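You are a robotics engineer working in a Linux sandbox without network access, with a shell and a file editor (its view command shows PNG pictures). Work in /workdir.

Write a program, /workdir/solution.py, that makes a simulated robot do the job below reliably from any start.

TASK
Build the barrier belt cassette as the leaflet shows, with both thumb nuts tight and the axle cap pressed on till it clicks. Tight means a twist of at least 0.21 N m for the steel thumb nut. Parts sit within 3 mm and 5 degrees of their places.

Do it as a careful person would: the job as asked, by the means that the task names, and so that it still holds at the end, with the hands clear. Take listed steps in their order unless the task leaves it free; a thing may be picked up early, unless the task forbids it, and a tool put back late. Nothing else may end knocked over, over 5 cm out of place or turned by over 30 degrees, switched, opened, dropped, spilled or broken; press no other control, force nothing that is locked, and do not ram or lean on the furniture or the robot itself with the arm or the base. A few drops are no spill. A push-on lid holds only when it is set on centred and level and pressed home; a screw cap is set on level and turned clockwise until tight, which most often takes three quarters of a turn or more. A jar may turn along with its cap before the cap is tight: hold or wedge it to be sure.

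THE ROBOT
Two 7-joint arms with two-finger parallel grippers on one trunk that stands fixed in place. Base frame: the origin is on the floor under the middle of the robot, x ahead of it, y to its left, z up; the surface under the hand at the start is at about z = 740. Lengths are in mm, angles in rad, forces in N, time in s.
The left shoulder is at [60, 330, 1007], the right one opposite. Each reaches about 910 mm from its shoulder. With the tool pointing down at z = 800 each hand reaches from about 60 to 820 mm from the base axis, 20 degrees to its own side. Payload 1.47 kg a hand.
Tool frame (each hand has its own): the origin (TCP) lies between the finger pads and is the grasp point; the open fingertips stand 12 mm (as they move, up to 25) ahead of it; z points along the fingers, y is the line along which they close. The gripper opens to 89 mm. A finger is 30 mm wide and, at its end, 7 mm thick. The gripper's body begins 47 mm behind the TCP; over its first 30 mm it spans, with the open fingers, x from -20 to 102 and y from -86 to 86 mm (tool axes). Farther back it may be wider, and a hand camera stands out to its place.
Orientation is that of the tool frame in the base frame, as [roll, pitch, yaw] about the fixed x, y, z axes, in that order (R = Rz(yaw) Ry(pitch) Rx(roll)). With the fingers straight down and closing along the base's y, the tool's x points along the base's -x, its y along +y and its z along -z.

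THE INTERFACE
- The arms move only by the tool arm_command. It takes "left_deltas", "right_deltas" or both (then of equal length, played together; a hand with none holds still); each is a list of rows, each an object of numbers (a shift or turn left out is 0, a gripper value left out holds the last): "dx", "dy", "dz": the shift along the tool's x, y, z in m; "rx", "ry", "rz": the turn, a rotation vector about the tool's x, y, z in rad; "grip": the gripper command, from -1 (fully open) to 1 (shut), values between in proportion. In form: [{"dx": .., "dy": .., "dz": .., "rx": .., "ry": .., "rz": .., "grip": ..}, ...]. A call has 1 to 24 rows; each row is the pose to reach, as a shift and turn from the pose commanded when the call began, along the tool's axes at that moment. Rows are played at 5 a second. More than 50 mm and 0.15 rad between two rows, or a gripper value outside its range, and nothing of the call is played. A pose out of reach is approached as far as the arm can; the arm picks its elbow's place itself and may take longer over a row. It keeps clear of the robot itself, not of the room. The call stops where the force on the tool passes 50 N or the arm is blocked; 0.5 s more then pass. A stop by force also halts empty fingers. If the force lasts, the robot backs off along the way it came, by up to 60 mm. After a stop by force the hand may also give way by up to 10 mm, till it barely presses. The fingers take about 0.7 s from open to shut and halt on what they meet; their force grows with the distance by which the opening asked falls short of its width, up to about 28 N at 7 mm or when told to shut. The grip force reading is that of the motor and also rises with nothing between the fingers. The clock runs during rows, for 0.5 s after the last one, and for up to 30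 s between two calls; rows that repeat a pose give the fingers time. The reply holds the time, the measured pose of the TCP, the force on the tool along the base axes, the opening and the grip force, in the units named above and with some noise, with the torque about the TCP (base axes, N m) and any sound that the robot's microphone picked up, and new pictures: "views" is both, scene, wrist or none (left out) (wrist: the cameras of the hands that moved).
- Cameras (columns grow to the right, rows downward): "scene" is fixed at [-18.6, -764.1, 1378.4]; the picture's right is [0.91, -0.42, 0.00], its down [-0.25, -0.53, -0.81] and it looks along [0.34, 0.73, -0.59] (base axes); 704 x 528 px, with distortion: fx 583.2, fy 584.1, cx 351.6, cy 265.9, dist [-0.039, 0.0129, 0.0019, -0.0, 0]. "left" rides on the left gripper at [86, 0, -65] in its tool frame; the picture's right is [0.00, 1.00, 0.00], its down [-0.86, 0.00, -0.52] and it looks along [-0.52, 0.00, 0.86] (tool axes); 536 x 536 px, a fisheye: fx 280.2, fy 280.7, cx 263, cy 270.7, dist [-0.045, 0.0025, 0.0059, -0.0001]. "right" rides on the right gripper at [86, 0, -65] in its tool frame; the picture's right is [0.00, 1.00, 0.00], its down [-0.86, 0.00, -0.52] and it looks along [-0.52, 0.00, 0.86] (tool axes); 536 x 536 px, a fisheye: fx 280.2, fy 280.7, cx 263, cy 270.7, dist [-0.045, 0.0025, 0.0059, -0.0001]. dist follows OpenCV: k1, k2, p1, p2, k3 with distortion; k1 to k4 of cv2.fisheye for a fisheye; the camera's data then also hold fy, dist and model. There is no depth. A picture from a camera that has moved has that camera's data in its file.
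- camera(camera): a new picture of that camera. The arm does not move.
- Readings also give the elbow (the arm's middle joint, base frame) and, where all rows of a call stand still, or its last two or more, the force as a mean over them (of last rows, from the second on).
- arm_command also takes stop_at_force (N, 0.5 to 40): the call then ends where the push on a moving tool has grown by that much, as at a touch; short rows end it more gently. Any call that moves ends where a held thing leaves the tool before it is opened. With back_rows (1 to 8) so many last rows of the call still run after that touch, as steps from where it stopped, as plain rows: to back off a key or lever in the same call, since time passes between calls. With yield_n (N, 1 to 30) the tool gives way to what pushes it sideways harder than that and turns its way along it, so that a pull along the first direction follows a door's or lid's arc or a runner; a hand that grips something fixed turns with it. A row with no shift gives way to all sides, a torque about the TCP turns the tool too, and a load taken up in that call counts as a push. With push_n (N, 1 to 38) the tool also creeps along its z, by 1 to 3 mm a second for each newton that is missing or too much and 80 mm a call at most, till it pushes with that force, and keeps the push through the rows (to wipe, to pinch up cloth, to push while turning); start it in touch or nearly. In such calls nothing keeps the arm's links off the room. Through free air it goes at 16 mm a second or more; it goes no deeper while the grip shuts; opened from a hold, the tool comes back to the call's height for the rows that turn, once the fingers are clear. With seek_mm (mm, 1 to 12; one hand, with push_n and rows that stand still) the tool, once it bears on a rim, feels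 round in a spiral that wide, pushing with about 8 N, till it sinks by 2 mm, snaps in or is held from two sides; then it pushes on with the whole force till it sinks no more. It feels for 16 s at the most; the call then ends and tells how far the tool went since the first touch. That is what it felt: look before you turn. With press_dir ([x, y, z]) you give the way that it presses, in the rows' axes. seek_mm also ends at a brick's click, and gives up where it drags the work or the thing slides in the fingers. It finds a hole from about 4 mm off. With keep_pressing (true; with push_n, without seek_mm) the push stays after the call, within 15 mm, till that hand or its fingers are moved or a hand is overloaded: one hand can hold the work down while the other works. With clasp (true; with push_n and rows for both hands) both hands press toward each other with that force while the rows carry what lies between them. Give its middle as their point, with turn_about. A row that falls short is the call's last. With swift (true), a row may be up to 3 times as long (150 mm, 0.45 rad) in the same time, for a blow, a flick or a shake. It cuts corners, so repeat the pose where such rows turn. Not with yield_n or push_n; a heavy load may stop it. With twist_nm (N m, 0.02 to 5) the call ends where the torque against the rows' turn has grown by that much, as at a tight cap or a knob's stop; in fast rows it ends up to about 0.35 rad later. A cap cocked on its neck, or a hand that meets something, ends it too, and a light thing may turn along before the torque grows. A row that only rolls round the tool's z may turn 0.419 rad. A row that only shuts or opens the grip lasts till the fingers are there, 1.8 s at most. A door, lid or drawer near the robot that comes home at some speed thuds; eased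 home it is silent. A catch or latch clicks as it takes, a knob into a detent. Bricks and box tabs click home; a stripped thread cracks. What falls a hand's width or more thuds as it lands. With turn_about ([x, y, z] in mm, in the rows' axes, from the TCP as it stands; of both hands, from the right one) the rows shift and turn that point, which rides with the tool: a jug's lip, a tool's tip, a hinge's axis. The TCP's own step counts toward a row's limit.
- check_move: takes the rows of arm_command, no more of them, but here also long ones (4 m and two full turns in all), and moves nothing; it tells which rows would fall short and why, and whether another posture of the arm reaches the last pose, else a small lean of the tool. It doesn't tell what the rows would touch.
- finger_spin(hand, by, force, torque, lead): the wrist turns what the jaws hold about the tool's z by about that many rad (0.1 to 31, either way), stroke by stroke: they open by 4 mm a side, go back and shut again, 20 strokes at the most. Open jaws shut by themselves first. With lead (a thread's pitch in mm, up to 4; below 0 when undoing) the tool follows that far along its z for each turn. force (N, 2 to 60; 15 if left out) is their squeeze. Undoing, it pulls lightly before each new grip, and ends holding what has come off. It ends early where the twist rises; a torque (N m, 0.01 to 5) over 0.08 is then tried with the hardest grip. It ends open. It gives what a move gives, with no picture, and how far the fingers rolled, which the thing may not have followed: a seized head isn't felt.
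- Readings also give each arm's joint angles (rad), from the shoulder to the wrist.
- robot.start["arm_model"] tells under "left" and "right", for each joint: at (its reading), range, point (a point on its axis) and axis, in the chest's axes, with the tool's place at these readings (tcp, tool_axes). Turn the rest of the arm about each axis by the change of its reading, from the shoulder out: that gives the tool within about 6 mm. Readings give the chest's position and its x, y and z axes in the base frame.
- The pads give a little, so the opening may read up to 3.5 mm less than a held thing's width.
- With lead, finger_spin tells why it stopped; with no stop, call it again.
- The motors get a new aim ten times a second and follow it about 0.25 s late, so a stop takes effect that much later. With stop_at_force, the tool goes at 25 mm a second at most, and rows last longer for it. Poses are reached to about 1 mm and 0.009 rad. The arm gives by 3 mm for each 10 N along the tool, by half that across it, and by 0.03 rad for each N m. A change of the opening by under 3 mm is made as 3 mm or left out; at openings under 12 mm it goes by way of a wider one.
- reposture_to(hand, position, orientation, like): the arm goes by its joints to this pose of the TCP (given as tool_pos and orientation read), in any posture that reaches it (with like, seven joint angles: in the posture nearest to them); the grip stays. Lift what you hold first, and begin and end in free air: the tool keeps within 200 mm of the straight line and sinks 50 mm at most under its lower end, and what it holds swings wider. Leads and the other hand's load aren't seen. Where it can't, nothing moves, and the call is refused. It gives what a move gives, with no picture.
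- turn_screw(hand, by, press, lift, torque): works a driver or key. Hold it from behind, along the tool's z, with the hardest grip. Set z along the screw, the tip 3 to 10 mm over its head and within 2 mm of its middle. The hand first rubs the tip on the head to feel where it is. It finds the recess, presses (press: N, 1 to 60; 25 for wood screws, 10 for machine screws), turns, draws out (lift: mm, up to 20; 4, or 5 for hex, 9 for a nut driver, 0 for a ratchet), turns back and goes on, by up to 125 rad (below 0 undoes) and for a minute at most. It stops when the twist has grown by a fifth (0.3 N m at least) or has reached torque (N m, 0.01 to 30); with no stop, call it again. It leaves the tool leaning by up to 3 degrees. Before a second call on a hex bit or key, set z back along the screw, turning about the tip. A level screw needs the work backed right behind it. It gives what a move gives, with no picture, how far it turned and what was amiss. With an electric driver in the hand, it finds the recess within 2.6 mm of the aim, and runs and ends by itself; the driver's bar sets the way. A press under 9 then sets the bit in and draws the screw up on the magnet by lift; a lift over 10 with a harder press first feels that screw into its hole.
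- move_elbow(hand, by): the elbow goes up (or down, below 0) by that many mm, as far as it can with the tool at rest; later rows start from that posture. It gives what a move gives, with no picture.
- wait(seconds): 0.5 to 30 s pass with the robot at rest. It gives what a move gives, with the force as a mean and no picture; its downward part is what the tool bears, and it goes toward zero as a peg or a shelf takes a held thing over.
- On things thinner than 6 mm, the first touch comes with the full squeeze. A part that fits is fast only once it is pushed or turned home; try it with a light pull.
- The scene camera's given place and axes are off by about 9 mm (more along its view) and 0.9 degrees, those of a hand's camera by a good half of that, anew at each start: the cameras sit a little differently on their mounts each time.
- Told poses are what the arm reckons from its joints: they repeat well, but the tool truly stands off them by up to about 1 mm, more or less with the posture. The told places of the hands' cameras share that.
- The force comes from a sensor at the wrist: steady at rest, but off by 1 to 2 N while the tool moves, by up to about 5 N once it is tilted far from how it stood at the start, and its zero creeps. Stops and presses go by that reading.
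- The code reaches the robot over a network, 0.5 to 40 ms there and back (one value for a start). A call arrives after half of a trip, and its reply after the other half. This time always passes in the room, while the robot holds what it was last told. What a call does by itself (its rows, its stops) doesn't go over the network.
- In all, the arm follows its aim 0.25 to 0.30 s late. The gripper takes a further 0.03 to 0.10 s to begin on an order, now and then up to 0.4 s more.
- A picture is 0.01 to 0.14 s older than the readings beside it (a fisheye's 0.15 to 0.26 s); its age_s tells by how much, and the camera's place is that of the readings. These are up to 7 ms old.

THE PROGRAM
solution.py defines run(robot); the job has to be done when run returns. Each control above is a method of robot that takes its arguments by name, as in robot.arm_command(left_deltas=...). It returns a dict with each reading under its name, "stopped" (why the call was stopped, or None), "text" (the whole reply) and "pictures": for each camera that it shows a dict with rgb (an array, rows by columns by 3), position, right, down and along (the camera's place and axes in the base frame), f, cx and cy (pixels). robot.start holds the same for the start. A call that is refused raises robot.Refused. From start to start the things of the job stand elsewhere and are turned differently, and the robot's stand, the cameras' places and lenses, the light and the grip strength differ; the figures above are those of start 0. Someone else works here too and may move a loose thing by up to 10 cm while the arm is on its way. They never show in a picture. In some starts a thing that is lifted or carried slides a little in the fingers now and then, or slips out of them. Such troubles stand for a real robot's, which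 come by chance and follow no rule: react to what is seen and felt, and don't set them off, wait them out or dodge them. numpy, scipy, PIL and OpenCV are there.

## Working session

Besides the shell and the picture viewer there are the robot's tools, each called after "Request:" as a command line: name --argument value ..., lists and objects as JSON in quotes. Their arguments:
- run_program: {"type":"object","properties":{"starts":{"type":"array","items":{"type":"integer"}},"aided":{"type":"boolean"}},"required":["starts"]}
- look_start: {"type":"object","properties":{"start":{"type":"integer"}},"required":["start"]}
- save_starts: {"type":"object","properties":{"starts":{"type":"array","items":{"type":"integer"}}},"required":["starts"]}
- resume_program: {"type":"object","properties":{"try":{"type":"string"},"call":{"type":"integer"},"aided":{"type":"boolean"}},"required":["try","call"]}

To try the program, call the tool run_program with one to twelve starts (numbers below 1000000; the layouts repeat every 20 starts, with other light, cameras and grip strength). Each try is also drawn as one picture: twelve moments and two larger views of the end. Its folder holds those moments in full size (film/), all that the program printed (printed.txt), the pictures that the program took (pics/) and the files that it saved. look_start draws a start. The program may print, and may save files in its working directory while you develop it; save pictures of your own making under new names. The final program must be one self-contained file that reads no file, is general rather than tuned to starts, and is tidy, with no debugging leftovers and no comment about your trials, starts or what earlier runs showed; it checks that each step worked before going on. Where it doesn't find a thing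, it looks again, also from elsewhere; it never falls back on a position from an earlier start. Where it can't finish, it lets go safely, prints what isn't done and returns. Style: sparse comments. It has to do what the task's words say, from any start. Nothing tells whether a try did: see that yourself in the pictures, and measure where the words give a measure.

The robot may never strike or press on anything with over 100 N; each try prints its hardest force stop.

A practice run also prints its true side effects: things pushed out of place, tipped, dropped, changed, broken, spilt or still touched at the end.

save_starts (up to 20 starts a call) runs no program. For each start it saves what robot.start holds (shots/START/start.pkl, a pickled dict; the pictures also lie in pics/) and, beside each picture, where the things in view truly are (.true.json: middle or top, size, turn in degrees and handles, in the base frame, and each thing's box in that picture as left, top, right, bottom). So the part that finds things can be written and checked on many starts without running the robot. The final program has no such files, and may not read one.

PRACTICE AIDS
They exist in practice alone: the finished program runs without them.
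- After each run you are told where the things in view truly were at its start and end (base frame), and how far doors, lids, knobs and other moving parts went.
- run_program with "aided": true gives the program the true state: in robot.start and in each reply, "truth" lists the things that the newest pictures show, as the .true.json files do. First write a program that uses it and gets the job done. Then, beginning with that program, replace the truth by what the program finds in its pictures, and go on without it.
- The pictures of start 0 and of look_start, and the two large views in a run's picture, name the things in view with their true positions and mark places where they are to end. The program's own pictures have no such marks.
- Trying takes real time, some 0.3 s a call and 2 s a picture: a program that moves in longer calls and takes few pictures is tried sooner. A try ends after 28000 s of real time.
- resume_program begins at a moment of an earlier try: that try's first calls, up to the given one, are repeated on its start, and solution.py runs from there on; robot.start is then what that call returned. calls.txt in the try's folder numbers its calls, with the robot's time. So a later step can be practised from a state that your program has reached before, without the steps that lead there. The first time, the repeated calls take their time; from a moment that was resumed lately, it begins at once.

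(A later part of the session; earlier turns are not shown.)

```bash
cd /workdir && cat src/e_job.py
```

```text
# The job

TRAVEL, HIGH = 165.0, 260.0
OPEN, LET_GO = 10.0, 6.0
PATIENCE = 1800
SURVEY = {'right': [(380, -470), (560, -400), (560, -150), (380, -150)], 'left': [(380, 300), (560, 300), (470, 100)]}
FEEL = [(0, 0)] + [tuple(point[:2]) for radius in (0.9, 1.8) for point in ring(radius, 0, 4)]
TAPS = [[(0, 0), (0, 0), (0.6, 0), (-0.6, 0)], [(0, 0), (0, 0.6), (0, -0.6), (1.2, 0), (-1.2, 0)], FEEL[:5]]
MEETING = shift(420, 0, HIGH - 40)


class Stuck(Exception):
    """The job can't go on."""


def turns_of(pose, kind):
    count = KINDS[kind].turns
    return [pose @ spin(z=turn * TURN / count) for turn in range(count)]


def leeway(room):
    """A rating of the hand's room."""
    return np.interp(room, (-5, -3, 0, 1, 5), (-1000, -200, -60, -20, 0))


@dataclass
class Move:
    """One part on its way. Seat is in the base's frame, held is the part's pose in the tool's,
    rest is how it is to be set down (None to hand it over), and push is its shift if it is only pushed."""
    arm: Arm
    thing: Thing
    hold: Hold
    step: Step = None
    seat: np.ndarray = None
    rest: np.ndarray = field(default_factory=shift)
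    held: np.ndarray = None
    push: np.ndarray = None

    @property
    def tool(self):
        return self.thing.pose @ self.hold.tool

    @property
    def holding(self):
        return self.held is not None and abs(self.arm.gap - self.hold.width) < 2.5


class Job:
    def __init__(self, robot):
        readings = dict(robot.start)
        self.arms = [Arm(robot, side, readings) for side in ('right', 'left')]
        self.bench, self.busy, self.misses = Bench(), None, []

    def use(self, arm):
        if self.busy not in (None, arm):
            self.busy.rise(HIGH)
            self.busy.park()
        self.busy = arm

    # Looking round

    def scan(self, arm, inward):
        self.use(arm)
        views = []
        for x, y in SURVEY[arm.side]:
            arm.swing(camera_over(x, y - arm.sign * inward, -arm.sign * TURN / 4, 375))
            views.append(arm.look())
        return views

    def orbit(self, arm, centre, radius, height):
        """Views of a place from all round."""
        poses = [camera_over(*centre[:2, 3], arm.bearing(centre) + deg(roll), height - lower) @ shift(x=radius)
                 for roll, lower in ((60, 0), (140, 35), (220, 0), (300, 35))[::arm.sign]]
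        arm.swing(poses[0])
        views = []
        for pose in poses:
            if arm.go(pose) or not views:
                views.append(arm.look())
        return views

    def vantage(self, arm, pose):
        """The place nearest to a pose over which an arm can turn its hand freely."""
        tall = self.bench.clutter[self.bench.clutter[:, 2] > 170, :2]
        for share in np.linspace(0, 1, 16):
            spot = shift(*pose[:2, 3] * (1 - share) + share * np.array([420, 150 * arm.sign]))
            easy = not arm.strain(spot @ DOWN) and 270 < arm.reach(spot @ DOWN) < 590
            if easy and ranges(tall, spot[:2, 3]).min(initial=np.inf) > 145:
                break
        return spot

    def find_base(self, arm):
        """Finds the base, and from it how an arm's camera sits. Returns the wide views and the close ones."""
        bench, yaws = self.bench, np.arange(72) * TURN / 72
        for inward in (0, 80):
            arm.mount = np.eye(4)
            wide = self.scan(arm, inward)
            if bench.base is None or inward:
                finds = [candidates(view, bench.built, shift(440, -50), 250, yaws, 3, 1)[0] for view in wide]
                bench.base = max(finds, key=lambda find: find[1])[0]
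            close = self.orbit(arm, bench.base, 20, 300)
            bench.base, support = calibrate(close, wide, bench.built, bench.base)
            log('calibrated', arm.side, six_of(arm.mount) * (1, 1, 1, 100, 100, 100), bench.base, support)  #DEV
            if support > 0.5:
                return wide, close
        raise Stuck('the base was not found')

    def survey(self):
        bench, views, close = self.bench, [], []
        for arm in self.arms:
            arm.park()
        for arm in self.arms:
            wide, around = self.find_base(arm)
            views, close = views + wide, close + around
        bench.register(views)
        bench.map_clutter(views + close)
        for arm in self.arms:
            arm.wall = np.percentile(arm.sign * CELLS[bench.table & (CELLS[..., 0] < 400), 1], 99)
            while arm.aside < 530 and ranges(bench.clutter, (400, (arm.aside + 25) * arm.sign)).min() > 90:
                arm.aside += 25

    def look_round(self, place):
        """Views of a place from all round, by the arm that gets nearest."""
        arm = min(self.arms, key=lambda arm: apart(self.vantage(arm, place), place) - 30 * (arm is self.busy))
        self.use(arm)
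        arm.rise(HIGH)
        arm.set_gap(FULL_GAP)
        centre = self.vantage(arm, place)
        views = self.orbit(arm, centre, 115, 325)
        nearest = min(views, key=lambda view: apart(view.eye, self.bench.base))
        if apart(nearest.eye, self.bench.base) < 130:
            self.bench.follow_base(nearest)
        return views, centre

    def find(self, kind, place, views, centre):
        """Searches for a missing part from where it was last, and on over the whole table."""
        bench, best = self.bench, Thing(kind, place)
        spots = CELLS[bench.table & (CELLS[..., 0] < 700)]
        while True:
            thing = search(views, kind, centre, 230, bench.known(), bench.table, [place])
            if thing.merit > 0.38 and apart(thing.pose, centre) > 70:
                closer = self.look_round(thing.pose)[0]
                thing = search(closer, kind, thing.pose, 80, bench.known(), bench.table, [thing.pose])
            log('  found', kind, carry(thing.pose, middle_of(thing.shape)), 'up', thing.pose[:3, 2], thing.merit, np.round(getattr(thing, 'info', 0), 2))  #DEV
            best = max(best, thing, key=lambda thing: thing.merit)
            spots = spots[np.minimum(ranges(spots, centre[:2, 3]), ranges(spots, place[:2, 3]) + 50) > 190]
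            if best.merit > (0.53 if kind in ('roller', 'pillar', 'nut') else 0.61) or not len(spots):
                break
            nearest = spots[ranges(spots, best.pose[:2, 3]).argmin()]
            place = shift(*spots[ranges(spots, nearest) < 200].mean(0))
            views, centre = self.look_round(place)
        if best.merit < 0.48:
            raise Stuck(f'the {kind} is nowhere on the table')
        bench.things.append(best)
        return best

    # Planning

    def drawback(self, arm, tool):
        """What speaks against a tool pose, grips that have missed there included."""
        return arm.awkwardness(tool) + sum(10 + 60 * (other is arm and np.abs(tool - miss)[:3, :3].max() < 0.4)
                                           for other, miss in self.misses if apart(tool, miss) < 25)

    def best_turn(self, arm, poses, hold, play, others):
        """Of poses in which a part looks the same, the one that suits the hand best, and its rating."""
        def rating(pose):
            tool = pose @ hold.tool
            return self.bench.room(tool, (hold.width, hold.width + play), others) - self.drawback(arm, tool)
        return max(((rating(pose), pose) for pose in poses), key=lambda pair: pair[0])

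    def next_steps(self):
        """The two pads go in either order."""
        return [step for step in self.bench.todo if step.hold] or self.bench.todo[:1]

    def plan(self):
        """The best choice of arm, part and hold for the next step."""
        bench, plans = self.bench, []
        for arm, step in product(self.arms, self.next_steps()):
            seats = turns_of(bench.base @ step.seat, step.kind)[:1 if step.hold else None]
            cassette = [] if step.hold else [(bench.built, bench.base)]
            for hold in [step.hold] if step.hold else KINDS[step.kind].holds:
                at_seat, seat = self.best_turn(arm, seats, hold, LET_GO, cassette)
                for thing in bench.at_hand(step.kind):
                    near = [(shape, pose) for shape, pose in bench.known(thing) if apart(pose, thing.pose) < 220]
                    at_part, pose = self.best_turn(arm, turns_of(thing.pose, step.kind), hold, OPEN, near)
                    rating = 2 * at_seat + at_part + 5 * (arm is self.busy) - 0.3 * max(0, -arm.sign * pose[1, 3] - 20)
                    plans.append((rating, pose, Move(arm, thing, hold, step, inverse(bench.base) @ seat)))
        rating, pose, move = max(plans, key=lambda plan: plan[0])
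        move.thing.pose = pose
        return move

    def cramped(self, move):
        """Whether the usual hold has no room, is out of reach, or has missed twice."""
        room = clearance(move.tool, move.hold.width + OPEN, self.bench.obstacles(move.thing))
        log('  room', room)  #DEV
        missed = sum(apart(move.tool, miss) < 25 for _, miss in self.misses)
        return room < 1 or not move.arm.can_reach(move.tool) or missed > 1

    def handiest(self, tool):
        return min(self.arms, key=lambda arm: self.drawback(arm, tool) - 3 * (arm is self.busy))

    def plan_rescue(self, thing):
        """The best way, if any, to take or push a part that lies wrong or has no room."""
        others, own = self.bench.obstacles(thing), carry(thing.pose, WHOLE_SHAPES[thing.kind].skin(4))
        others = others[ranges(others, thing.pose[:2, 3]) < 350]
        best, bar = None, -300
        for rating, tool, width, rest in regrips(thing):
            arm = self.handiest(tool)
            rating -= self.drawback(arm, tool)
            if rating <= bar or clearance(tool, width + PLAY, own) < 0.5:
                continue
            rating += leeway(min(clearance(tool, gap, others) for gap in (width, width + PLAY)))
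            move = Move(arm, thing, Hold(inverse(thing.pose) @ tool, width), rest=rest)
            if rating > bar and thing.kind == 'panel' and rest is not None:
                rating += min(0, self.plan_set_down(move, inverse(move.hold.tool))[0])
            if rating > bar:
                best, bar = move, rating
        for rating, tool, push in sorted(shoves(thing, self.bench), key=lambda shove: -shove[0]) if bar < 20 else []:
            arm = self.handiest(tool)
            rating -= self.drawback(arm, tool)
            if rating > bar and rating + leeway(clearance(tool, 0, others)) > bar:
                rating += leeway(min(clearance(shift(*way) @ tool, 0, others) for way in np.linspace(0, push, 8)))
                if rating > bar:
                    best, bar = Move(arm, thing, Hold(inverse(thing.pose) @ tool, 0), push=push), rating
        best and log('  rescue', best.arm.side, bar, best.tool, 'tilt', np.degrees(np.arctan2(best.tool[2, 0], -best.tool[2, 2])), 'width', best.hold.width, 'rest', best.rest if best.rest is None else best.rest[2, :3], 'push', best.push, 'room', clearance(best.tool, best.hold.width + PLAY * (best.push is None), others))  #DEV
        return best

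    def plan_set_down(self, move, held):
        """The rating and pose of the best place for a part: a free spot, or a slot for an upright panel."""
        bench, arm, thing = self.bench, move.arm, move.thing
        stands = move.rest[2, 2] > 0.99 or move.rest[2, 2] < -0.99 and thing.kind not in ONE_WAY_UP
        rest = move.rest
        places = [(0, slot) for slot in bench.free_slots(thing) if thing.kind == 'panel' and stands]
        if places:
            rest = np.eye(4) if rest[2, 2] > 0 else flipped(thing.shape, np.eye(4))
        else:
            spots, room = bench.free_spots(thing)
            ratings = np.minimum(room, 80) / 2 - 40 - np.abs(ranges(spots, arm.shoulder) - 430) / 10
            ratings -= ranges(spots, arm.pose[:2, 3]) / 30 + np.maximum(0, -arm.sign * spots[:, 1]) / 10
            for _ in range(14):
                spot = spots[ratings.argmax()]
                places += [(ratings.max(), flat(*spot, yaw)) for yaw in np.arange(12) * TURN / 12]
                ratings[ranges(spots, spot) < 50] -= 100
        others, later = bench.obstacles(thing), [] if stands else regrips(Thing(thing.kind, rest))[:48:8]

        def ease(tool, width, arms):
            return leeway(clearance(tool, width + PLAY, others) / 3) - min(arm.awkwardness(tool) for arm in arms)

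        best = -np.inf, None
        for rating, place in places:
            tool = place @ rest @ inverse(held)
            if rating - arm.awkwardness(tool) <= best[0]:
                continue
            rating += ease(tool, move.hold.width, [arm])
            if rating > best[0] and later:
                rating += max(regrip.rating - later[0].rating + ease(place @ regrip.tool, regrip.width, self.arms)
                              for regrip in later)
            best = max(best, (rating, place @ rest), key=lambda pair: pair[0])
        return best

    # Picking up and setting down

    def close_on(self, move, tool):
        """Shuts the fingers on a part and lifts it."""
        arm = move.arm
        arm.set_gap(0)
        move.held = nudge(six_of(inverse(arm.pose) @ tool) * (1, 0, 1, 0, 1, 0)) @ inverse(move.hold.tool)
        log('  gripped', arm.gap, arm.read('contact_force'))  #DEV
        if not move.step and arm.gap > 0.6 * move.hold.width:
            move.hold = move.hold._replace(width=arm.gap)
        if not move.holding:
            raise Failed('the grip missed')
        foot = lowest(move.thing.shape, move.thing.pose)
        if move.step:
            lifted = arm.go(raised(arm.aim, 30), step=10) and arm.go(raised(tool, TRAVEL - foot))
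        else:
            lifted = arm.go(raised(arm.aim, TRAVEL - foot), step=5, stop_at_force=15)
        if not (lifted and move.holding):
            raise Failed('it did not come up')

    def pick(self, move):
        arm, hold, thing = move.arm, move.hold, move.thing
        self.use(arm)
        arm.rise(TRAVEL + 45)
        arm.swing(at_height(move.tool, TRAVEL + 45))
        arm.set_gap(hold.width + OPEN)
        reach_in = thing.shape.height - hold.tool[2, 3] + tip_reach(hold.width)
        if not self.bench.follow(thing, arm.look()):
            raise Failed('it is no longer there')
        if not arm.go(raised(move.tool, reach_in + 14), step=10, stop_at_force=6):
            raise Failed('the way to it is blocked')
        if not self.bench.follow(thing, arm.look()):
            raise Failed('it is no longer there')
        if not arm.go(raised(move.tool, reach_in + 5), move.tool, step=4, stop_at_force=5):
            raise Failed('the fingers met something')
        self.close_on(move, move.tool)

    def come_over(self, arm, tool):
        """Goes high above a tool pose, turning the hand while it is upright."""
        return arm.go(upright(arm.aim, HIGH), upright(tool, HIGH), at_height(tool, HIGH))

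    def reach_for(self, move, gap):
        """Brings the fingers down to a part that lies anyhow."""
        arm, tool = move.arm, move.tool
        self.use(arm)
< truncated lines 307-338 >
...       poses = turns_of(MEETING, 'panel')
        pose = min(poses, key=lambda pose: giver.sign * (pose @ inverse(edge))[1, 2])
        if not (self.come_over(giver, pose @ inverse(edge)) and giver.go(pose @ inverse(edge)) and move.holding):
            raise Failed('it did not get to the other hand')
        pose = min(turns_of(giver.pose @ edge, 'panel'), key=lambda pose: taker.awkwardness(pose @ hold.tool))
        above = raised(pose @ hold.tool, 60)
        taken = taker.swing(shift(y=100 * taker.sign) @ above) and taker.go(above, gap=24)
        taker.look()  #DEV
        if taken and taker.go(pose @ hold.tool, step=5, stop_at_force=5):
            taker.set_gap(0)
        log('  handed', giver.pose, giver.gap, taker.pose, taker.gap, taker.force, giver.read('joint angles'))  #DEV
        if abs(taker.gap - hold.width) > 2.5:
            taker.set_gap(24)
            taker.go(above, shift(y=100 * taker.sign) @ above)
            taker.park()
            raise Failed('the other hand did not take it')
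        giver.set_gap(FULL_GAP)
        away = shift(y=70 * giver.sign) @ giver.aim
        giver.go(away, shift(y=120 * giver.sign) @ upright(away, HIGH))
        giver.park()
        move.arm, move.hold, move.held, move.step = taker, hold, inverse(hold.tool), self.bench.todo[0]
        seat = self.best_turn(taker, turns_of(self.bench.base @ move.step.seat, 'panel'), hold, LET_GO, [])[1]
        self.busy, move.seat = taker, inverse(self.bench.base) @ seat
        if not taker.go(at_height(taker.aim, TRAVEL + hold.tool[2, 3])):
            raise Failed('it did not come down')

    def take_up(self, move):
        self.reach_for(move, move.hold.width + PLAY)
        if np.ptp(move.thing.cloud[:, 2]) < 6 and not move.arm.go(raised(move.tool, -5), step=1.2, stop_at_force=3):
            # The fingertips move ahead as they shut, and are to end just on the table.
            move.arm.go(raised(move.arm.aim, 2))
        self.close_on(move, move.tool)
        if move.rest is None:
            self.hand_over(move)

    def set_down(self, move):
        """Stands a held part on the table or in the stand, and returns where."""
        arm, bench = move.arm, self.bench
        pose = self.plan_set_down(move, move.held)[1]
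        log('  set down', pose, pose @ inverse(move.held))  #DEV
        if not (self.come_over(arm, pose @ inverse(move.held)) and move.holding):
            raise Failed('it did not get to a free place')
        arm.look()  #DEV
        if lowest(move.thing.shape, pose) > 1:
            if pose[2, 2] < 0:
                pose, move.held = flipped(move.thing.shape, pose), flipped(move.thing.shape, move.held)
            move.held = bench.follow_held(arm.look(), 'panel', move.held)
            move.seat = inverse(bench.base) @ pose
            self.feed_on(move, STAND_TOP)
        else:
            tool = pose @ inverse(move.held)
            tool = raised(tool, max(0, -carry(tool, hand_corners(move.hold.width))[:, 2].min()))
            if arm.go(raised(tool, 14), step=10, stop_at_force=5):
                arm.go(raised(tool, -3), step=1.5, stop_at_force=3)
            log('  touched', arm.pose[2, 3] - tool[2, 3], arm.force)  #DEV
        if not move.holding:
            raise Failed('it slipped')
        arm.look()  #DEV
        self.let_go(move, PLAY)
        return pose

    def let_go(self, move, play=LET_GO):
        arm = move.arm
        move.held = None
        arm.set_gap(min(FULL_GAP, max(arm.gap, move.hold.width + play)))
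        if not arm.go(at_height(arm.aim, max(AXLE_TOP + 45, arm.aim[2, 3] + 40)), step=5, stop_at_force=8):
            raise Failed('the hand caught on something')

    # Fitting

    def over_seat(self, move, height, x=0.0, y=0.0):
        """The tool's pose with the part's foot at a height over its seat, and off it along the tool's x and y."""
        tool = self.bench.base @ at_height(move.seat, height) @ inverse(move.held)
        return shift(*upright(tool, 0)[:3, :2] @ (x, y)) @ tool

    def level(self, move):
        """The height of the held part's foot."""
        return (inverse(self.bench.base) @ move.arm.pose @ move.held)[2, 3]

    def take_aim(self, move):
        """Looks straight down on the cassette, with the part held beside it."""
        arm, bench, kind = move.arm, self.bench, move.step.kind
        goal = self.over_seat(move, TRAVEL)
        spot = goal.copy()
        spot[:2, 3] = (flat(*bench.base[:2, 3], yaw_of(goal)) @ shift(x=95 if kind == 'lid' else 80))[:2, 3]
        if not arm.go(arm.rolled(spot, arm.roll(goal))) or not move.holding:
            raise Failed('it did not get to the cassette')
        view = arm.look()
        move.held = bench.follow_held(view, kind, move.held)
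        if not bench.follow_base(view, [(SHAPES[kind], view.hand @ move.held)]):
            raise Failed('the base is out of sight')

    def descend(self, move, height, aside=0.0):
        arm = move.arm
        if not (arm.go(self.over_seat(move, TRAVEL, aside), self.over_seat(move, AXLE_TOP + 12, aside))
                and arm.go(self.over_seat(move, height, aside), step=5, stop_at_force=5)):
            raise Failed('the way down is blocked')

    def tap_in(self, move, taps):
        """Taps a pad down till it finds its pocket, lightly so that it doesn't turn in the fingers."""
        arm, rim, gap = move.arm, move.step.entry, move.arm.gap
        self.descend(move, rim + 15, aside=-3)
        free = arm.torque
        if not arm.go(self.over_seat(move, rim + 9, -1.5), self.over_seat(move, rim + 4), step=3, stop_at_force=6):
            raise Failed('the way down is blocked')
        for x, y in taps:
            arm.go(self.over_seat(move, rim + 8, x, y), self.over_seat(move, rim + 4, x, y))
            if arm.gap < gap - 0.15:
                raise Failed('it has moved in the fingers')
            arm.resync()
            view = arm.look()
            self.bench.follow_seat(view, move.seat, [(SHAPES['pad'], view.hand @ move.held)])
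            hover, rubbing = arm.force, (arm.torque - free)[1]
            if abs(rubbing) > 0.12:
                # Lean the palm away from the rod that it rubs on.
                move.held = move.held @ spin(*move.hold.tool[:3, 1] * deg(-0.4) * np.sign(rubbing))
            rows = [self.over_seat(move, rim + 1.2, x, y)]
            for depth in (1.2, 2.4, 3.6):
                arm.play(rows + [self.over_seat(move, rim - depth, x, y)] * 2)
                rows = []
                if not move.holding:
                    raise Failed('it slipped')
                if hover[2] - arm.force[2] > 2:
                    break
            log('  tap', x, y, depth, self.level(move), rubbing, 'F', arm.force - hover)  #DEV
            if self.level(move) < rim - 1.3:
                return
        raise Failed('it does not go in')

    def feed_on(self, move, entry):
        """Sets a part on its rod or into its slot, feeling round if it sticks, and lets it down."""
        arm, kind = move.arm, move.thing.kind
        shallow = kind in ('nut', 'cap')
        self.descend(move, entry + 10)
        for x, y in FEEL:
            arm.go(self.over_seat(move, max(entry, min(self.level(move), entry + 7)) + 3, x, y))
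            free = arm.go(self.over_seat(move, entry - (4 if shallow else 7), x, y), step=1.5, stop_at_force=7)
            log('  enter', x, y, free, self.level(move), arm.force, arm.read('torque'))  #DEV
            if not move.holding:
                raise Failed('it slipped')
            if self.level(move) < entry - (0.8 if shallow else 3.5):
                break
        else:
            raise Failed('it does not go in')
        # The palm must stay above the axle, so the lowest rings slide the rest of the way, as does a part that binds.
        bottom = max(move.seat[2, 3] - 2, AXLE_TOP + 5 - 47 - move.hold.tool[2, 3] if kind in ('bush', 'drum') else 0)
        nearly = self.over_seat(move, min(bottom + 8, entry - 7), x, y)
        if free and not shallow and arm.go(nearly, step=5, stop_at_force=8):
            arm.go(self.over_seat(move, bottom, x, y), step=1.5, stop_at_force=6)
        log('  lowered', self.level(move), bottom, arm.force)  #DEV
        if kind == 'lid' and self.level(move) > STUD_TOP - 3:
            raise Failed('it rests on the studs')

    def lift_out(self, move):
        if move.holding and lowest(move.thing.shape, move.arm.pose @ move.held) < TRAVEL - 5:
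            move.arm.go(raised(move.arm.aim, TRAVEL - self.level(move)), step=5, stop_at_force=15)

    def insert(self, move):
        for taps in TAPS:
            try:
                self.take_aim(move)
                return self.tap_in(move, taps) if move.step.kind == 'pad' else self.feed_on(move, move.step.entry)
            except Failed as trouble:
                log('  trouble', trouble, move.arm.pose, move.arm.gap, move.arm.force)  #DEV
                if taps is TAPS[-1] or not move.holding:
                    raise
                self.lift_out(move)

    def tighten(self, move):
        arm = move.arm
        for _ in range(6):
            reply = arm.call('finger_spin', hand=arm.side, by=31, force=15, torque=0.27, lead=1.25)
            arm.resync()
            log('  spun', inverse(self.bench.base) @ arm.pose @ move.held, arm.gap)  #DEV
            if 'torque asked' in reply['text']:
                return
        raise Failed('it does not get tight')

    def press(self, move):
        """Presses the cap with shut fingers till it clicks."""
        arm, top = move.arm, self.bench.base @ move.seat
        move.held = None
        arm.set_gap(move.hold.width + LET_GO)
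        hover = upright(top @ move.hold.tool, top[2, 3] + move.thing.shape.height + tip_reach(0) + 14)
        for _ in range(3):
            arm.go(hover)
            arm.set_gap(0)
            arm.go(raised(hover, -16), step=2, stop_at_force=4)
            log('  touch', arm.pose)  #DEV
            arm.play([arm.aim] * 14, push_n=38)
            heard = arm.readings['text']
            log('  pressed', arm.pose, arm.read('contact_force'))  #DEV
            arm.go(raised(arm.aim, 50))
            arm.resync()
            log('  off', arm.pose, arm.read('contact_force'))  #DEV
            if 'snap' in heard or 'click' in heard:
                return
        raise Failed('it does not click')

    def fit_part(self, move):
        self.insert(move)
        if move.step.kind == 'nut':
            self.tighten(move)
        if move.step.kind == 'cap':
            self.press(move)
        self.let_go(move)
        view = move.arm.look()
        self.bench.follow_base(view, [(move.thing.shape, self.bench.base @ move.step.seat)])
        if not self.bench.seated(move.step, view):
            raise Failed('it is not in its place')

    # Putting things right

    def back_off(self, move):
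        """Frees the hand after a failure. Returns about where the part is now."""
        arm, place = move.arm, move.thing.pose if move.held is None else move.arm.pose
        if move.held is None:
            self.misses.append((arm, move.tool))
        elif move.thing.kind == 'pad' and arm.gap > 10:
            move.hold = move.hold._replace(width=arm.gap)
        try:
            if move.holding and move.step:
                self.lift_out(move)
                move.rest = shift()
                return self.set_down(move)
            if move.holding and move.rest is None and arm.pose[2, 3] > TRAVEL:
                move.rest = shift(*-move.thing.pose[:2, 3]) @ move.thing.pose
                return self.set_down(move)
            if move.holding:
                arm.go(at_height(arm.aim, 10), step=5, stop_at_force=4)
            self.let_go(move, PLAY)
        except Failed as trouble:
            log('  back off', trouble, arm.pose, arm.gap)  #DEV
            move.held, place = None, arm.pose
            arm.set_gap(min(FULL_GAP, move.hold.width + PLAY))
            arm.go(at_height(arm.aim, HIGH), step=5, stop_at_force=20)
        return place

    def fell_into_place(self, kind, views):
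        """Ticks off a step whose missing part is seen in its seat."""
        bench = self.bench
        for step in self.next_steps() if kind not in ('nut', 'cap') else []:
            if sum(apart(view.eye, bench.base) < 200 and bench.seated(step, view) for view in views) > 1:
                bench.tick_off(step)
                return True
        return False

    def next_move(self, kind, stray):
        """What to do next for a kind of part. A stray one that can't be gripped waits till its fellows are fitted."""
        move = self.plan_rescue(stray) if stray and not stray.ready else None
        if (not move or move.push is not None) and self.bench.at_hand(kind):
            move = self.plan()
            if self.cramped(move):
                move = self.plan_rescue(move.thing)
        if not move:
            raise Stuck(f'the {kind} lies where the hand cannot get at it')
        return move

    def do_next(self):
        bench, self.misses = self.bench, []
        kind, give_up = bench.todo[0].kind, self.busy.time + PATIENCE
        strays = [thing for thing in bench.stock(kind) if not thing.ready]
        place = next((thing.pose for thing in strays + bench.stock(kind)), bench.base)
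        bench.forget(*strays)
        for _ in range(12):
            if self.busy.time > give_up:
                break
            stray = None
            if bench.lacks(kind):
                views, centre = self.look_round(place)
                if self.fell_into_place(kind, views):
                    return
                stray = self.find(kind, place, views, centre)
            move = self.next_move(kind, stray)
            log(len(STEPS) - len(bench.todo), kind, move.step and move.step.seat[:2, 3], move.arm.side, move.thing.pose, move.arm.readings['time_s'])  #DEV
            try:
                if move.push is not None:
                    place = self.shove(move)
                    continue
                (self.pick if move.step else self.take_up)(move)
                if move.step:
                    self.fit_part(move)
                    return bench.tick_off(move.step)
                place = self.set_down(move)
            except Failed as trouble:
                log('  TROUBLE', trouble, move.arm.pose, move.arm.gap, move.arm.read('contact_force'))  #DEV
                move.arm.look()  #DEV
                place = self.back_off(move)
            finally:
                bench.forget(move.thing)
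        raise Stuck(f'the {kind} does not go into its place')

    def clear_away(self):
        for arm in sorted(self.arms, key=lambda arm: arm is not self.busy):
            arm.rise(HIGH)
            arm.park()


def run(robot):
    job = Job(robot)
    try:
        job.survey()
        while job.bench.todo:
            job.do_next()
    except (Failed, Stuck) as trouble:
        print(f'Stopped: {trouble}. Not fitted: {", ".join(step.kind for step in job.bench.todo)}.')
    job.clear_away()
```

```bash
cd /workdir && sed -n 300,342p src/e_job.py; cat src/d_search.py
```

```text
        """Goes high above a tool pose, turning the hand while it is upright."""
        return arm.go(upright(arm.aim, HIGH), upright(tool, HIGH), at_height(tool, HIGH))

    def reach_for(self, move, gap):
        """Brings the fingers down to a part that lies anyhow."""
        arm, tool = move.arm, move.tool
        self.use(arm)
        arm.rise(HIGH)
        arm.swing(upright(tool, HIGH))
        arm.set_gap(gap)
        if not (self.come_over(arm, tool) and arm.go(raised(tool, 12), step=10, stop_at_force=6)):
            raise Failed('the way to it is blocked')
        arm.look()  #DEV
        if not arm.go(tool, step=2, stop_at_force=5):
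            if arm.pose[2, 3] > tool[2, 3] + 3:
                raise Failed('the fingers met something')
            arm.go(raised(arm.aim, 1.2))

    def shove(self, move):
        """Pushes a part along with shut fingers, and returns where it should be."""
        arm = move.arm
        self.reach_for(move, 0)
        start = arm.aim
        arm.go(shift(*move.push) @ start, step=4, stop_at_force=4)
        way = arm.pose[:3, 3] - start[:3, 3]
        log('  pushed', way, arm.read('contact_force'))  #DEV
        arm.look()  #DEV
        arm.go(shift(*-4 * move.push / np.linalg.norm(move.push)) @ arm.aim)
        arm.go(at_height(arm.aim, TRAVEL), step=5, stop_at_force=8)
        self.misses.append((arm, move.tool))
        return shift(*way) @ move.thing.pose

    def hand_over(self, move):
        """Turns a panel that is held by its edges upright, and passes it to the other hand for the usual hold."""
        giver, taker = sorted(self.arms, key=lambda arm: arm is not move.arm)
        hold, edge = KINDS['panel'].holds[0], move.held
        if edge[0, 2] > 0:
            edge = flipped(move.thing.shape, edge)
        poses = turns_of(MEETING, 'panel')
        pose = min(poses, key=lambda pose: giver.sign * (pose @ inverse(edge))[1, 2])
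        if not (self.come_over(giver, pose @ inverse(edge)) and giver.go(pose @ inverse(edge)) and move.holding):
            raise Failed('it did not get to the other hand')
        pose = min(turns_of(giver.pose @ edge, 'panel'), key=lambda pose: taker.awkwardness(pose @ hold.tool))


# Finding a part that may lie anywhere and anyhow

VOXEL = 3.0
ONE_WAY_UP = ('nut', 'cap', 'lid')


def middle_of(shape):
    return np.array([0, 0, shape.height / 2])


def core_of(shape):
    """Points a little inside a shape, counted from its middle."""
    points = shape.cloud - middle_of(shape)
    points = points[np.random.default_rng(0).choice(len(points), 60)]
    return points * (1 - 2 / np.maximum(np.abs(points).max(0), 3))


def flipped(shape, pose):
    return pose @ shift(z=shape.height) @ DOWN


def levelled(shape, pose):
    """The pose of a round part, turned on its own axis till its y is level."""
    return pose @ spin(z=np.arctan2(pose[2, 1], pose[2, 0])) if shape.flanks else pose


def lowest(shape, pose):
    return carry(pose, shape.cloud)[:, 2].min()


def outline_mask(view, things):
    mask = np.zeros(view.image.shape[:2], np.uint8)
    for solids, pose in things:
        for solid in solids:
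            pixels = view.project(carry(pose, Shape([solid], []).cloud))
            cv2.fillConvexPoly(mask, cv2.convexHull(pixels.round().astype(np.int32)), 1)
    return cv2.dilate(mask, np.ones((5, 5))) > 0


def evidence(view, colour, size, others):
    """How strongly each pixel speaks for a stray thing of a colour and size."""
    match = view.colours[colour].astype(np.float32)
    wide = cv2.morphologyEx(np.uint8(match > 0.5), cv2.MORPH_OPEN, np.ones((int(1.4 * size),) * 2))
    alike = [(shape.solids, pose) for shape, pose in others if any(name == colour for name, _ in shape.spots)]
    match[outline_mask(view, alike) | (cv2.dilate(wide, np.ones((7, 7))) > 0)] *= 0.5
    match = np.maximum(match, 0.3 * outline_mask(view, [(shape.solids, pose) for shape, pose in others]))
    match[outline_mask(view, [(gripper(view.gap)[5:-2], view.hand)])] = 0.5
    return cv2.GaussianBlur(match, (0, 0), 1)


def stands_out(view, shape, pose, colour):
    """The share of the pixels round a part that lack its colour."""
    mask = np.uint8(outline_mask(view, [(shape.solids, pose)]))
    halo = cv2.dilate(mask, np.ones((11, 11))) > mask
    return 1 - np.mean(view.colours[colour][halo]) if halo.any() else 0


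def guesses(views, kind, centre, reach, others, table):
    """Poses that put a part where all views show its colour."""
    shape, colour = WHOLE_SHAPES[kind], SHAPES[kind].spots[0][0]
    core, corner = core_of(shape), np.r_[centre[:2, 3] - reach, -2 * VOXEL]
    axes = [np.arange(0, span, VOXEL) for span in (2 * reach, 2 * reach, 170)]
    grid = np.stack(np.meshgrid(*axes, indexing='ij'), -1) + corner
    size = np.median(np.ptp(shape.cloud, axis=0))
    volume = np.mean([sample(evidence(view, colour, size, others), view.project(grid)) for view in views], 0) ** 2
    volume[cKDTree(CELLS[table]).query(grid[:, :, 0, :2])[0] > 7.5] = 0
    likely, length = np.nonzero(volume > 0.05), 2.4 * np.linalg.norm(core, axis=1).max()
    depth = np.max([depth_in(other.solids, carry(inverse(pose), grid[likely])) for other, pose in others], 0)
    volume[likely] *= (depth < 2) & (np.minimum(-depth, grid[likely][:, 2]) < length)

    def score(places, turns):
        points = places[:, None] + core @ turns.as_matrix().transpose(0, 2, 1)
        inside = ndimage.map_coordinates(volume, ((points - corner) / VOXEL).T, order=1)
        return inside.mean(0) - 0.001 * points[:, :, 2].min(1)

    random, count = np.random.default_rng(0), 1500
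    weight = volume.ravel().astype(float) ** 3 + 1e-12
    places = grid.reshape(-1, 3)[random.choice(len(weight), count, p=weight / weight.sum())]
    turns = (Rotation.from_rotvec(np.outer(random.uniform(0, TURN, count), (0, 0, 1)))
             * Rotation.create_group('O')[random.integers(0, 24, count)])
    best = score(places, turns)
    for scale in np.geomspace(1, 0.1, 80):
        tried = places + random.normal(0, 8 * scale, (count, 3))
        turned = Rotation.from_rotvec(random.normal(0, scale * np.array([0.15, 0.15, 0.4]), (count, 3))) * turns
        scores = score(tried, turned)
        better = scores > best + 0.002
        places[better], best[better] = tried[better], scores[better]
        turns = Rotation.from_quat(np.where(better[:, None], turned.as_quat(), turns.as_quat()))
    chosen = []
    for index in np.argsort(-best):
        if len(chosen) < 72 and np.sum(np.linalg.norm(places[chosen] - places[index], axis=1) < 30) < 12:
            chosen.append(index)
    return [nudge(np.r_[places[index], turns[int(index)].as_rotvec()]) @ shift(*-middle_of(shape)) for index in chosen]


def settle(views, kind, pose, others, widths=(6, 4, 2.5, 1.5, 1.5), square=False):
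    """Fits a part in all six ways to several views; or square, as it would rest on a level top."""
    shape, colour = WHOLE_SHAPES[kind], SHAPES[kind].spots[0][0]
    middle, core = shift(*carry(pose, middle_of(shape))), core_of(shape) + middle_of(shape)
    others = [(other, at) for other, at in others if apart(at, pose) < 200]
    hiding = [(other, at) for other, at in others if other.rims]
    views = [view for view in views if view.shows(carry(pose, core), hiding).mean() > 0.5]
    if len(views) < 2:
        return Thing(kind, pose)
    if square:
        pose = levelled(shape, pose)
        axis = np.abs(pose[2, :3]).argmax()
        pose = middle @ righting(pose[:3, axis] * np.sign(pose[2, axis])) @ inverse(middle) @ pose

    def place(values):
        return middle @ nudge(values) @ inverse(middle) @ pose

    lean = 1e-4 if square else 0.15
    values, support = fit([Sighting(view, shape, place, hiding) for view in views], (4, 4, 4, lean, lean, 0.15), widths)
    pose, low = place(values), lowest(shape, place(values))
    match = np.mean([sample(view.colours[colour], view.project(carry(pose, core))).mean() for view in views])
    pose = raised(pose, (0 if low < 6 else PLATE if low < 16 else low) - low)
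    skin = carry(pose, shape.cloud)
    touches = any(depth_in(other.solids, carry(inverse(at), skin)).max() > -4 for other, at in others)
    rests = -8 < low and (low < 6 or touches)
    free = np.all([depth_in(other.solids, carry(inverse(at) @ pose, core)) < 1.5 for other, at in hiding], 0).mean()
    alone = np.mean([stands_out(view, shape, pose, colour) for view in views])
    merit = support.sum() / (len(views) + 0.5) * min(1, 0.3 + match) * free ** 2 * (0.65 + 0.5 * alone)
    thing = Thing(kind, pose, merit * (1 if rests else 0.5) + 0.05 * square)
    thing.info = support.mean(), match, rests, free, len(views), square, low, alone  #DEV
    return thing


def standing(views, kind, centre, reach, others, levels):
    """Poses in which views show a part upright, each with the number of views that agree."""
    seen = [thing for view, level in product(views, levels)
            for thing in sight(view, kind, at_height(centre, level), reach, others, 3) if thing.merit > 0.5
            and all(apart(thing.pose, pose) > 12 for shape, pose in others if shape is thing.shape)]
    sure = [thing.pose for thing in seen if thing.merit > 0.8]
    return [(sum(np.linalg.norm((pose - thing.pose)[:3, 3]) < 3.5 for pose in sure), thing.pose)
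            for thing in sorted(seen, key=lambda thing: -thing.merit)]


def look_alikes(shape, pose):
    """Poses that could be mistaken for one."""
    middle, turns = shift(*middle_of(shape)), [np.eye(4), DOWN, spin(y=np.pi / 2), spin(x=np.pi / 2)]
    pose = levelled(shape, pose) @ middle
    pivot = shift(*pose[:3, 3])
    return [pivot @ spin(z=yaw) @ inverse(pivot) @ pose @ turn @ inverse(middle)
            for yaw, turn in product((0, np.pi / 4), turns)]


def search(views, kind, centre, reach, others, table, hints=()):
    """The likeliest place of a part that is none of the other things."""
    shape = WHOLE_SHAPES[kind]
    upright = standing(views, kind, centre, reach, others, (0, PLATE, STUD_TOP)[:2 + (kind == 'lid')])
    agreed = [pose for count, pose in upright if count > 1][:1]
    if agreed and shape.height > 40:
        return Thing(kind, agreed[0], 1)
    starts = agreed or [*hints, *(pose for _, pose in upright[:8]), *guesses(views, kind, centre, reach, others, table)]
    finds = sorted((settle(views, kind, pose, others) for pose in starts), key=lambda thing: -thing.merit)[:3]
    for _ in range(2):
        finds += [settle(views, kind, pose, others, (3, 2, 1.5, 1.5), square)
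                  for thing in finds for pose in look_alikes(shape, thing.pose) for square in (False, True)]
        finds = [max(finds, key=lambda thing: thing.merit)]
    best = finds[0]
    if best.pose[2, 2] < 0 and kind not in ONE_WAY_UP:
        best.pose = flipped(shape, best.pose)
    return best


# Taking a stray part up and standing it right

Regrip = namedtuple('Regrip', 'rating tool width rest')
PLAY = 8.0


def contacts(points, tips):
    """For each place of the fingertip: the length, share and middle of the patch of points that its pad covers."""
    points = points[::len(points) // 120 + 1]
    offsets = points[None] - tips[:, None]
    covered = (np.abs(offsets[..., 0]) < 13.5) & (np.abs(offsets[..., 2] + 13) < 12.8)
    weight = covered / np.maximum(covered.sum(1, keepdims=True), 1)
    middle = weight @ points
    return np.sqrt(12 * (weight @ points ** 2 - middle ** 2).sum(1).clip(0)), covered.mean(1), middle[:, ::2]


def headings(pose):
    """Level directions all round, starting from the most level axis of a pose."""
    x, y, _ = pose[:3, np.abs(pose[2, :3]).argmin()]
    return np.arctan2(y, x) + np.arange(24) * TURN / 24


def pinches(thing):
    """Tool poses with level fingers that grip a part, as (rating, tools, width) for each way of turning the hand."""
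    shape = WHOLE_SHAPES[thing.kind]
    pose = levelled(shape, thing.pose)
    skin = carry(pose, Shape(shape.solids[:1], []).skin(1.5))
    for yaw, tilt in product(headings(pose), deg(np.arange(-45, 61, 15))):
        axes = flat(0, 0, yaw) @ DOWN @ spin(y=tilt)
        points = skin @ axes[:3, :3]
        low, high = points.min(0), points.max(0)
        width = high[1] - low[1]
        if width > FULL_GAP - PLAY:
            continue
        tips = np.array(list(product(np.linspace(low[0] - 12, high[0] + 12, 21), [(low[1] + high[1]) / 2],
                                     np.linspace(low[2] + 2, high[2] + 10, 25))))
        (left, share, here), (right, _, there) = (contacts(points[np.abs(points[:, 1] - side[1]) < 0.8], tips)
                                                  for side in (low, high))
        patch, skew = np.minimum(left, right), np.linalg.norm(here - there, axis=1) / width
        tools = np.tile(axes, (len(tips), 1, 1))
        tools[:, :3, 3] = (tips - (0, 0, tip_reach(width))) @ axes[:3, :3].T
        over_table = tools[:, 2, 3] + min((hand_corners(gap) @ axes[2, :3]).min() for gap in (width, width + PLAY))
        good = (patch > 4) & (skew < 0.33) & (over_table > 0.2)
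        rating = 2 * np.minimum(patch, 14) + 12 * share + 2 * np.minimum(over_table, 2) - 30 * skew - 9 * abs(tilt)
        if good.any():
            yield rating[good], tools[good], width


def choice(ratings):
    """The places of the best rating and of a few lesser ones."""
    ranks = np.argsort(-ratings)[:np.sum(ratings > -500)]
    return ranks[np.unique(np.geomspace(1, len(ranks), 10).astype(int)) - 1] if len(ranks) else []


def regrips(thing):
    """Ways to take a part, the best first: to hand it over, to set it upright, or to get a step nearer to that."""
    shape, found = WHOLE_SHAPES[thing.kind], []
    points, axis = thing.cloud, thing.pose[:3, 2]
    for rating, tools, width in pinches(thing):
        axes = tools[0, :3, :3]
        if thing.kind == 'panel' and width > 50 and abs(axis @ axes[:, 2]) < 0.3:
            off = np.abs((tools[:, :3, 3] + tip_reach(width) * axes[:, 2] - points.mean(0)) @ axis)
            total = rating + 80 - off / 2
            found += [Regrip(total[index], tools[index], width, None) for index in choice(total)]
        ups = [(axis, 60, shape.height < 20), (np.array([0, 0, 1.0]), 0, True)]
        if thing.kind not in ONE_WAY_UP:
            ups.append((-axis, 60, shape.height < 20))
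        elif axis[2] < -0.5:
            ups += [(side * np.cross(axis, axes[:, 1]), 40, True) for side in (-1, 1)]
        for up, gain, may_fall in ups:
            up = up / np.linalg.norm(up)
            x, y, z = up @ axes
            tilt = np.arctan2(x, -z)
            if abs(y) > 0.35 or not deg(-48) < tilt < deg(77):
                continue
            spare = tools[:, :3, 3] @ up + (hand_corners(width) @ (x, y, z)).min() - (points @ up).min() - 1
            total = rating + gain - 7 * tilt ** 2 - 30 * abs(y) + np.interp(spare, (-8, 0, 60), (-16, 0, 6))
            total[spare < -8 * may_fall] = -1000
            rest = righting(up) @ shift(*-carry(thing.pose, middle_of(shape))) @ thing.pose
            rest = raised(rest, -lowest(shape, rest))
            found += [Regrip(total[index], tools[index], width, rest) for index in choice(total)]
    return sorted(found, key=lambda regrip: -regrip.rating)


def shoves(thing, bench):
    """Ways to push a part into the open with shut fingers, as (rating, the tool's first pose, its shift)."""
    shape = WHOLE_SHAPES[thing.kind]
    points = carry(thing.pose, shape.skin(5))
    middle, foot = carry(thing.pose, middle_of(shape)), points[:, 2].min()
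    near = [(other.solids, inverse(pose)) for other, pose in bench.known(thing) if apart(pose, thing.pose) < 280]
    beyond = cKDTree(np.vstack([bench.clutter[:, :2], CELLS[~bench.table]]))

    def room(moved):
        to_things = [-depth_in(solids, carry(into, moved)) for solids, into in near]
        return np.min([beyond.query(moved[:, :2])[0], *to_things], 0)

    for yaw in headings(levelled(shape, thing.pose)):
        lane = flat(*middle[:2], yaw, foot + 1.5)
        rooms = np.array([room(points + length * lane[:3, 0]) for length in range(0, 101, 10)])
        free = np.cumsum(rooms.min(1) < min(rooms[0].min(), 0) - 2) == 0
        gains = np.where(free, np.minimum(np.median(rooms, 1), 40) - np.arange(11) / 4, -100)
        if gains.argmax() < 2:
            continue
        local = carry(inverse(lane), points)
        behind = local[np.abs(local[:, 1]) < 16, 0].min() - 4
        for quarter, tilt, aside in product(range(4), (0, -20, 20, -35, 35), (0, -6, 6, -12, 12)):
            tool = spin(z=quarter * TURN / 4) @ DOWN @ spin(y=deg(tilt)) @ shift(z=-tip_reach(0))
            tips = carry(tool, list(product((-15, 15), (-7, 7), [tip_reach(0)])))
            tool = lane @ shift(behind - tips[:, 0].max(), aside, -tips[:, 2].min()) @ tool
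            if clearance(tool, 0, points) > 1 and clearance(shift(*9 * lane[:3, 0]) @ tool, 0, points) < -2:
                rating = gains.max() / 2 - abs(aside) / 2 - abs(tilt) / 10 - 5 * (quarter % 2 == 0)
                yield rating, tool, (10 * gains.argmax() + 4) * lane[:3, 0]
```

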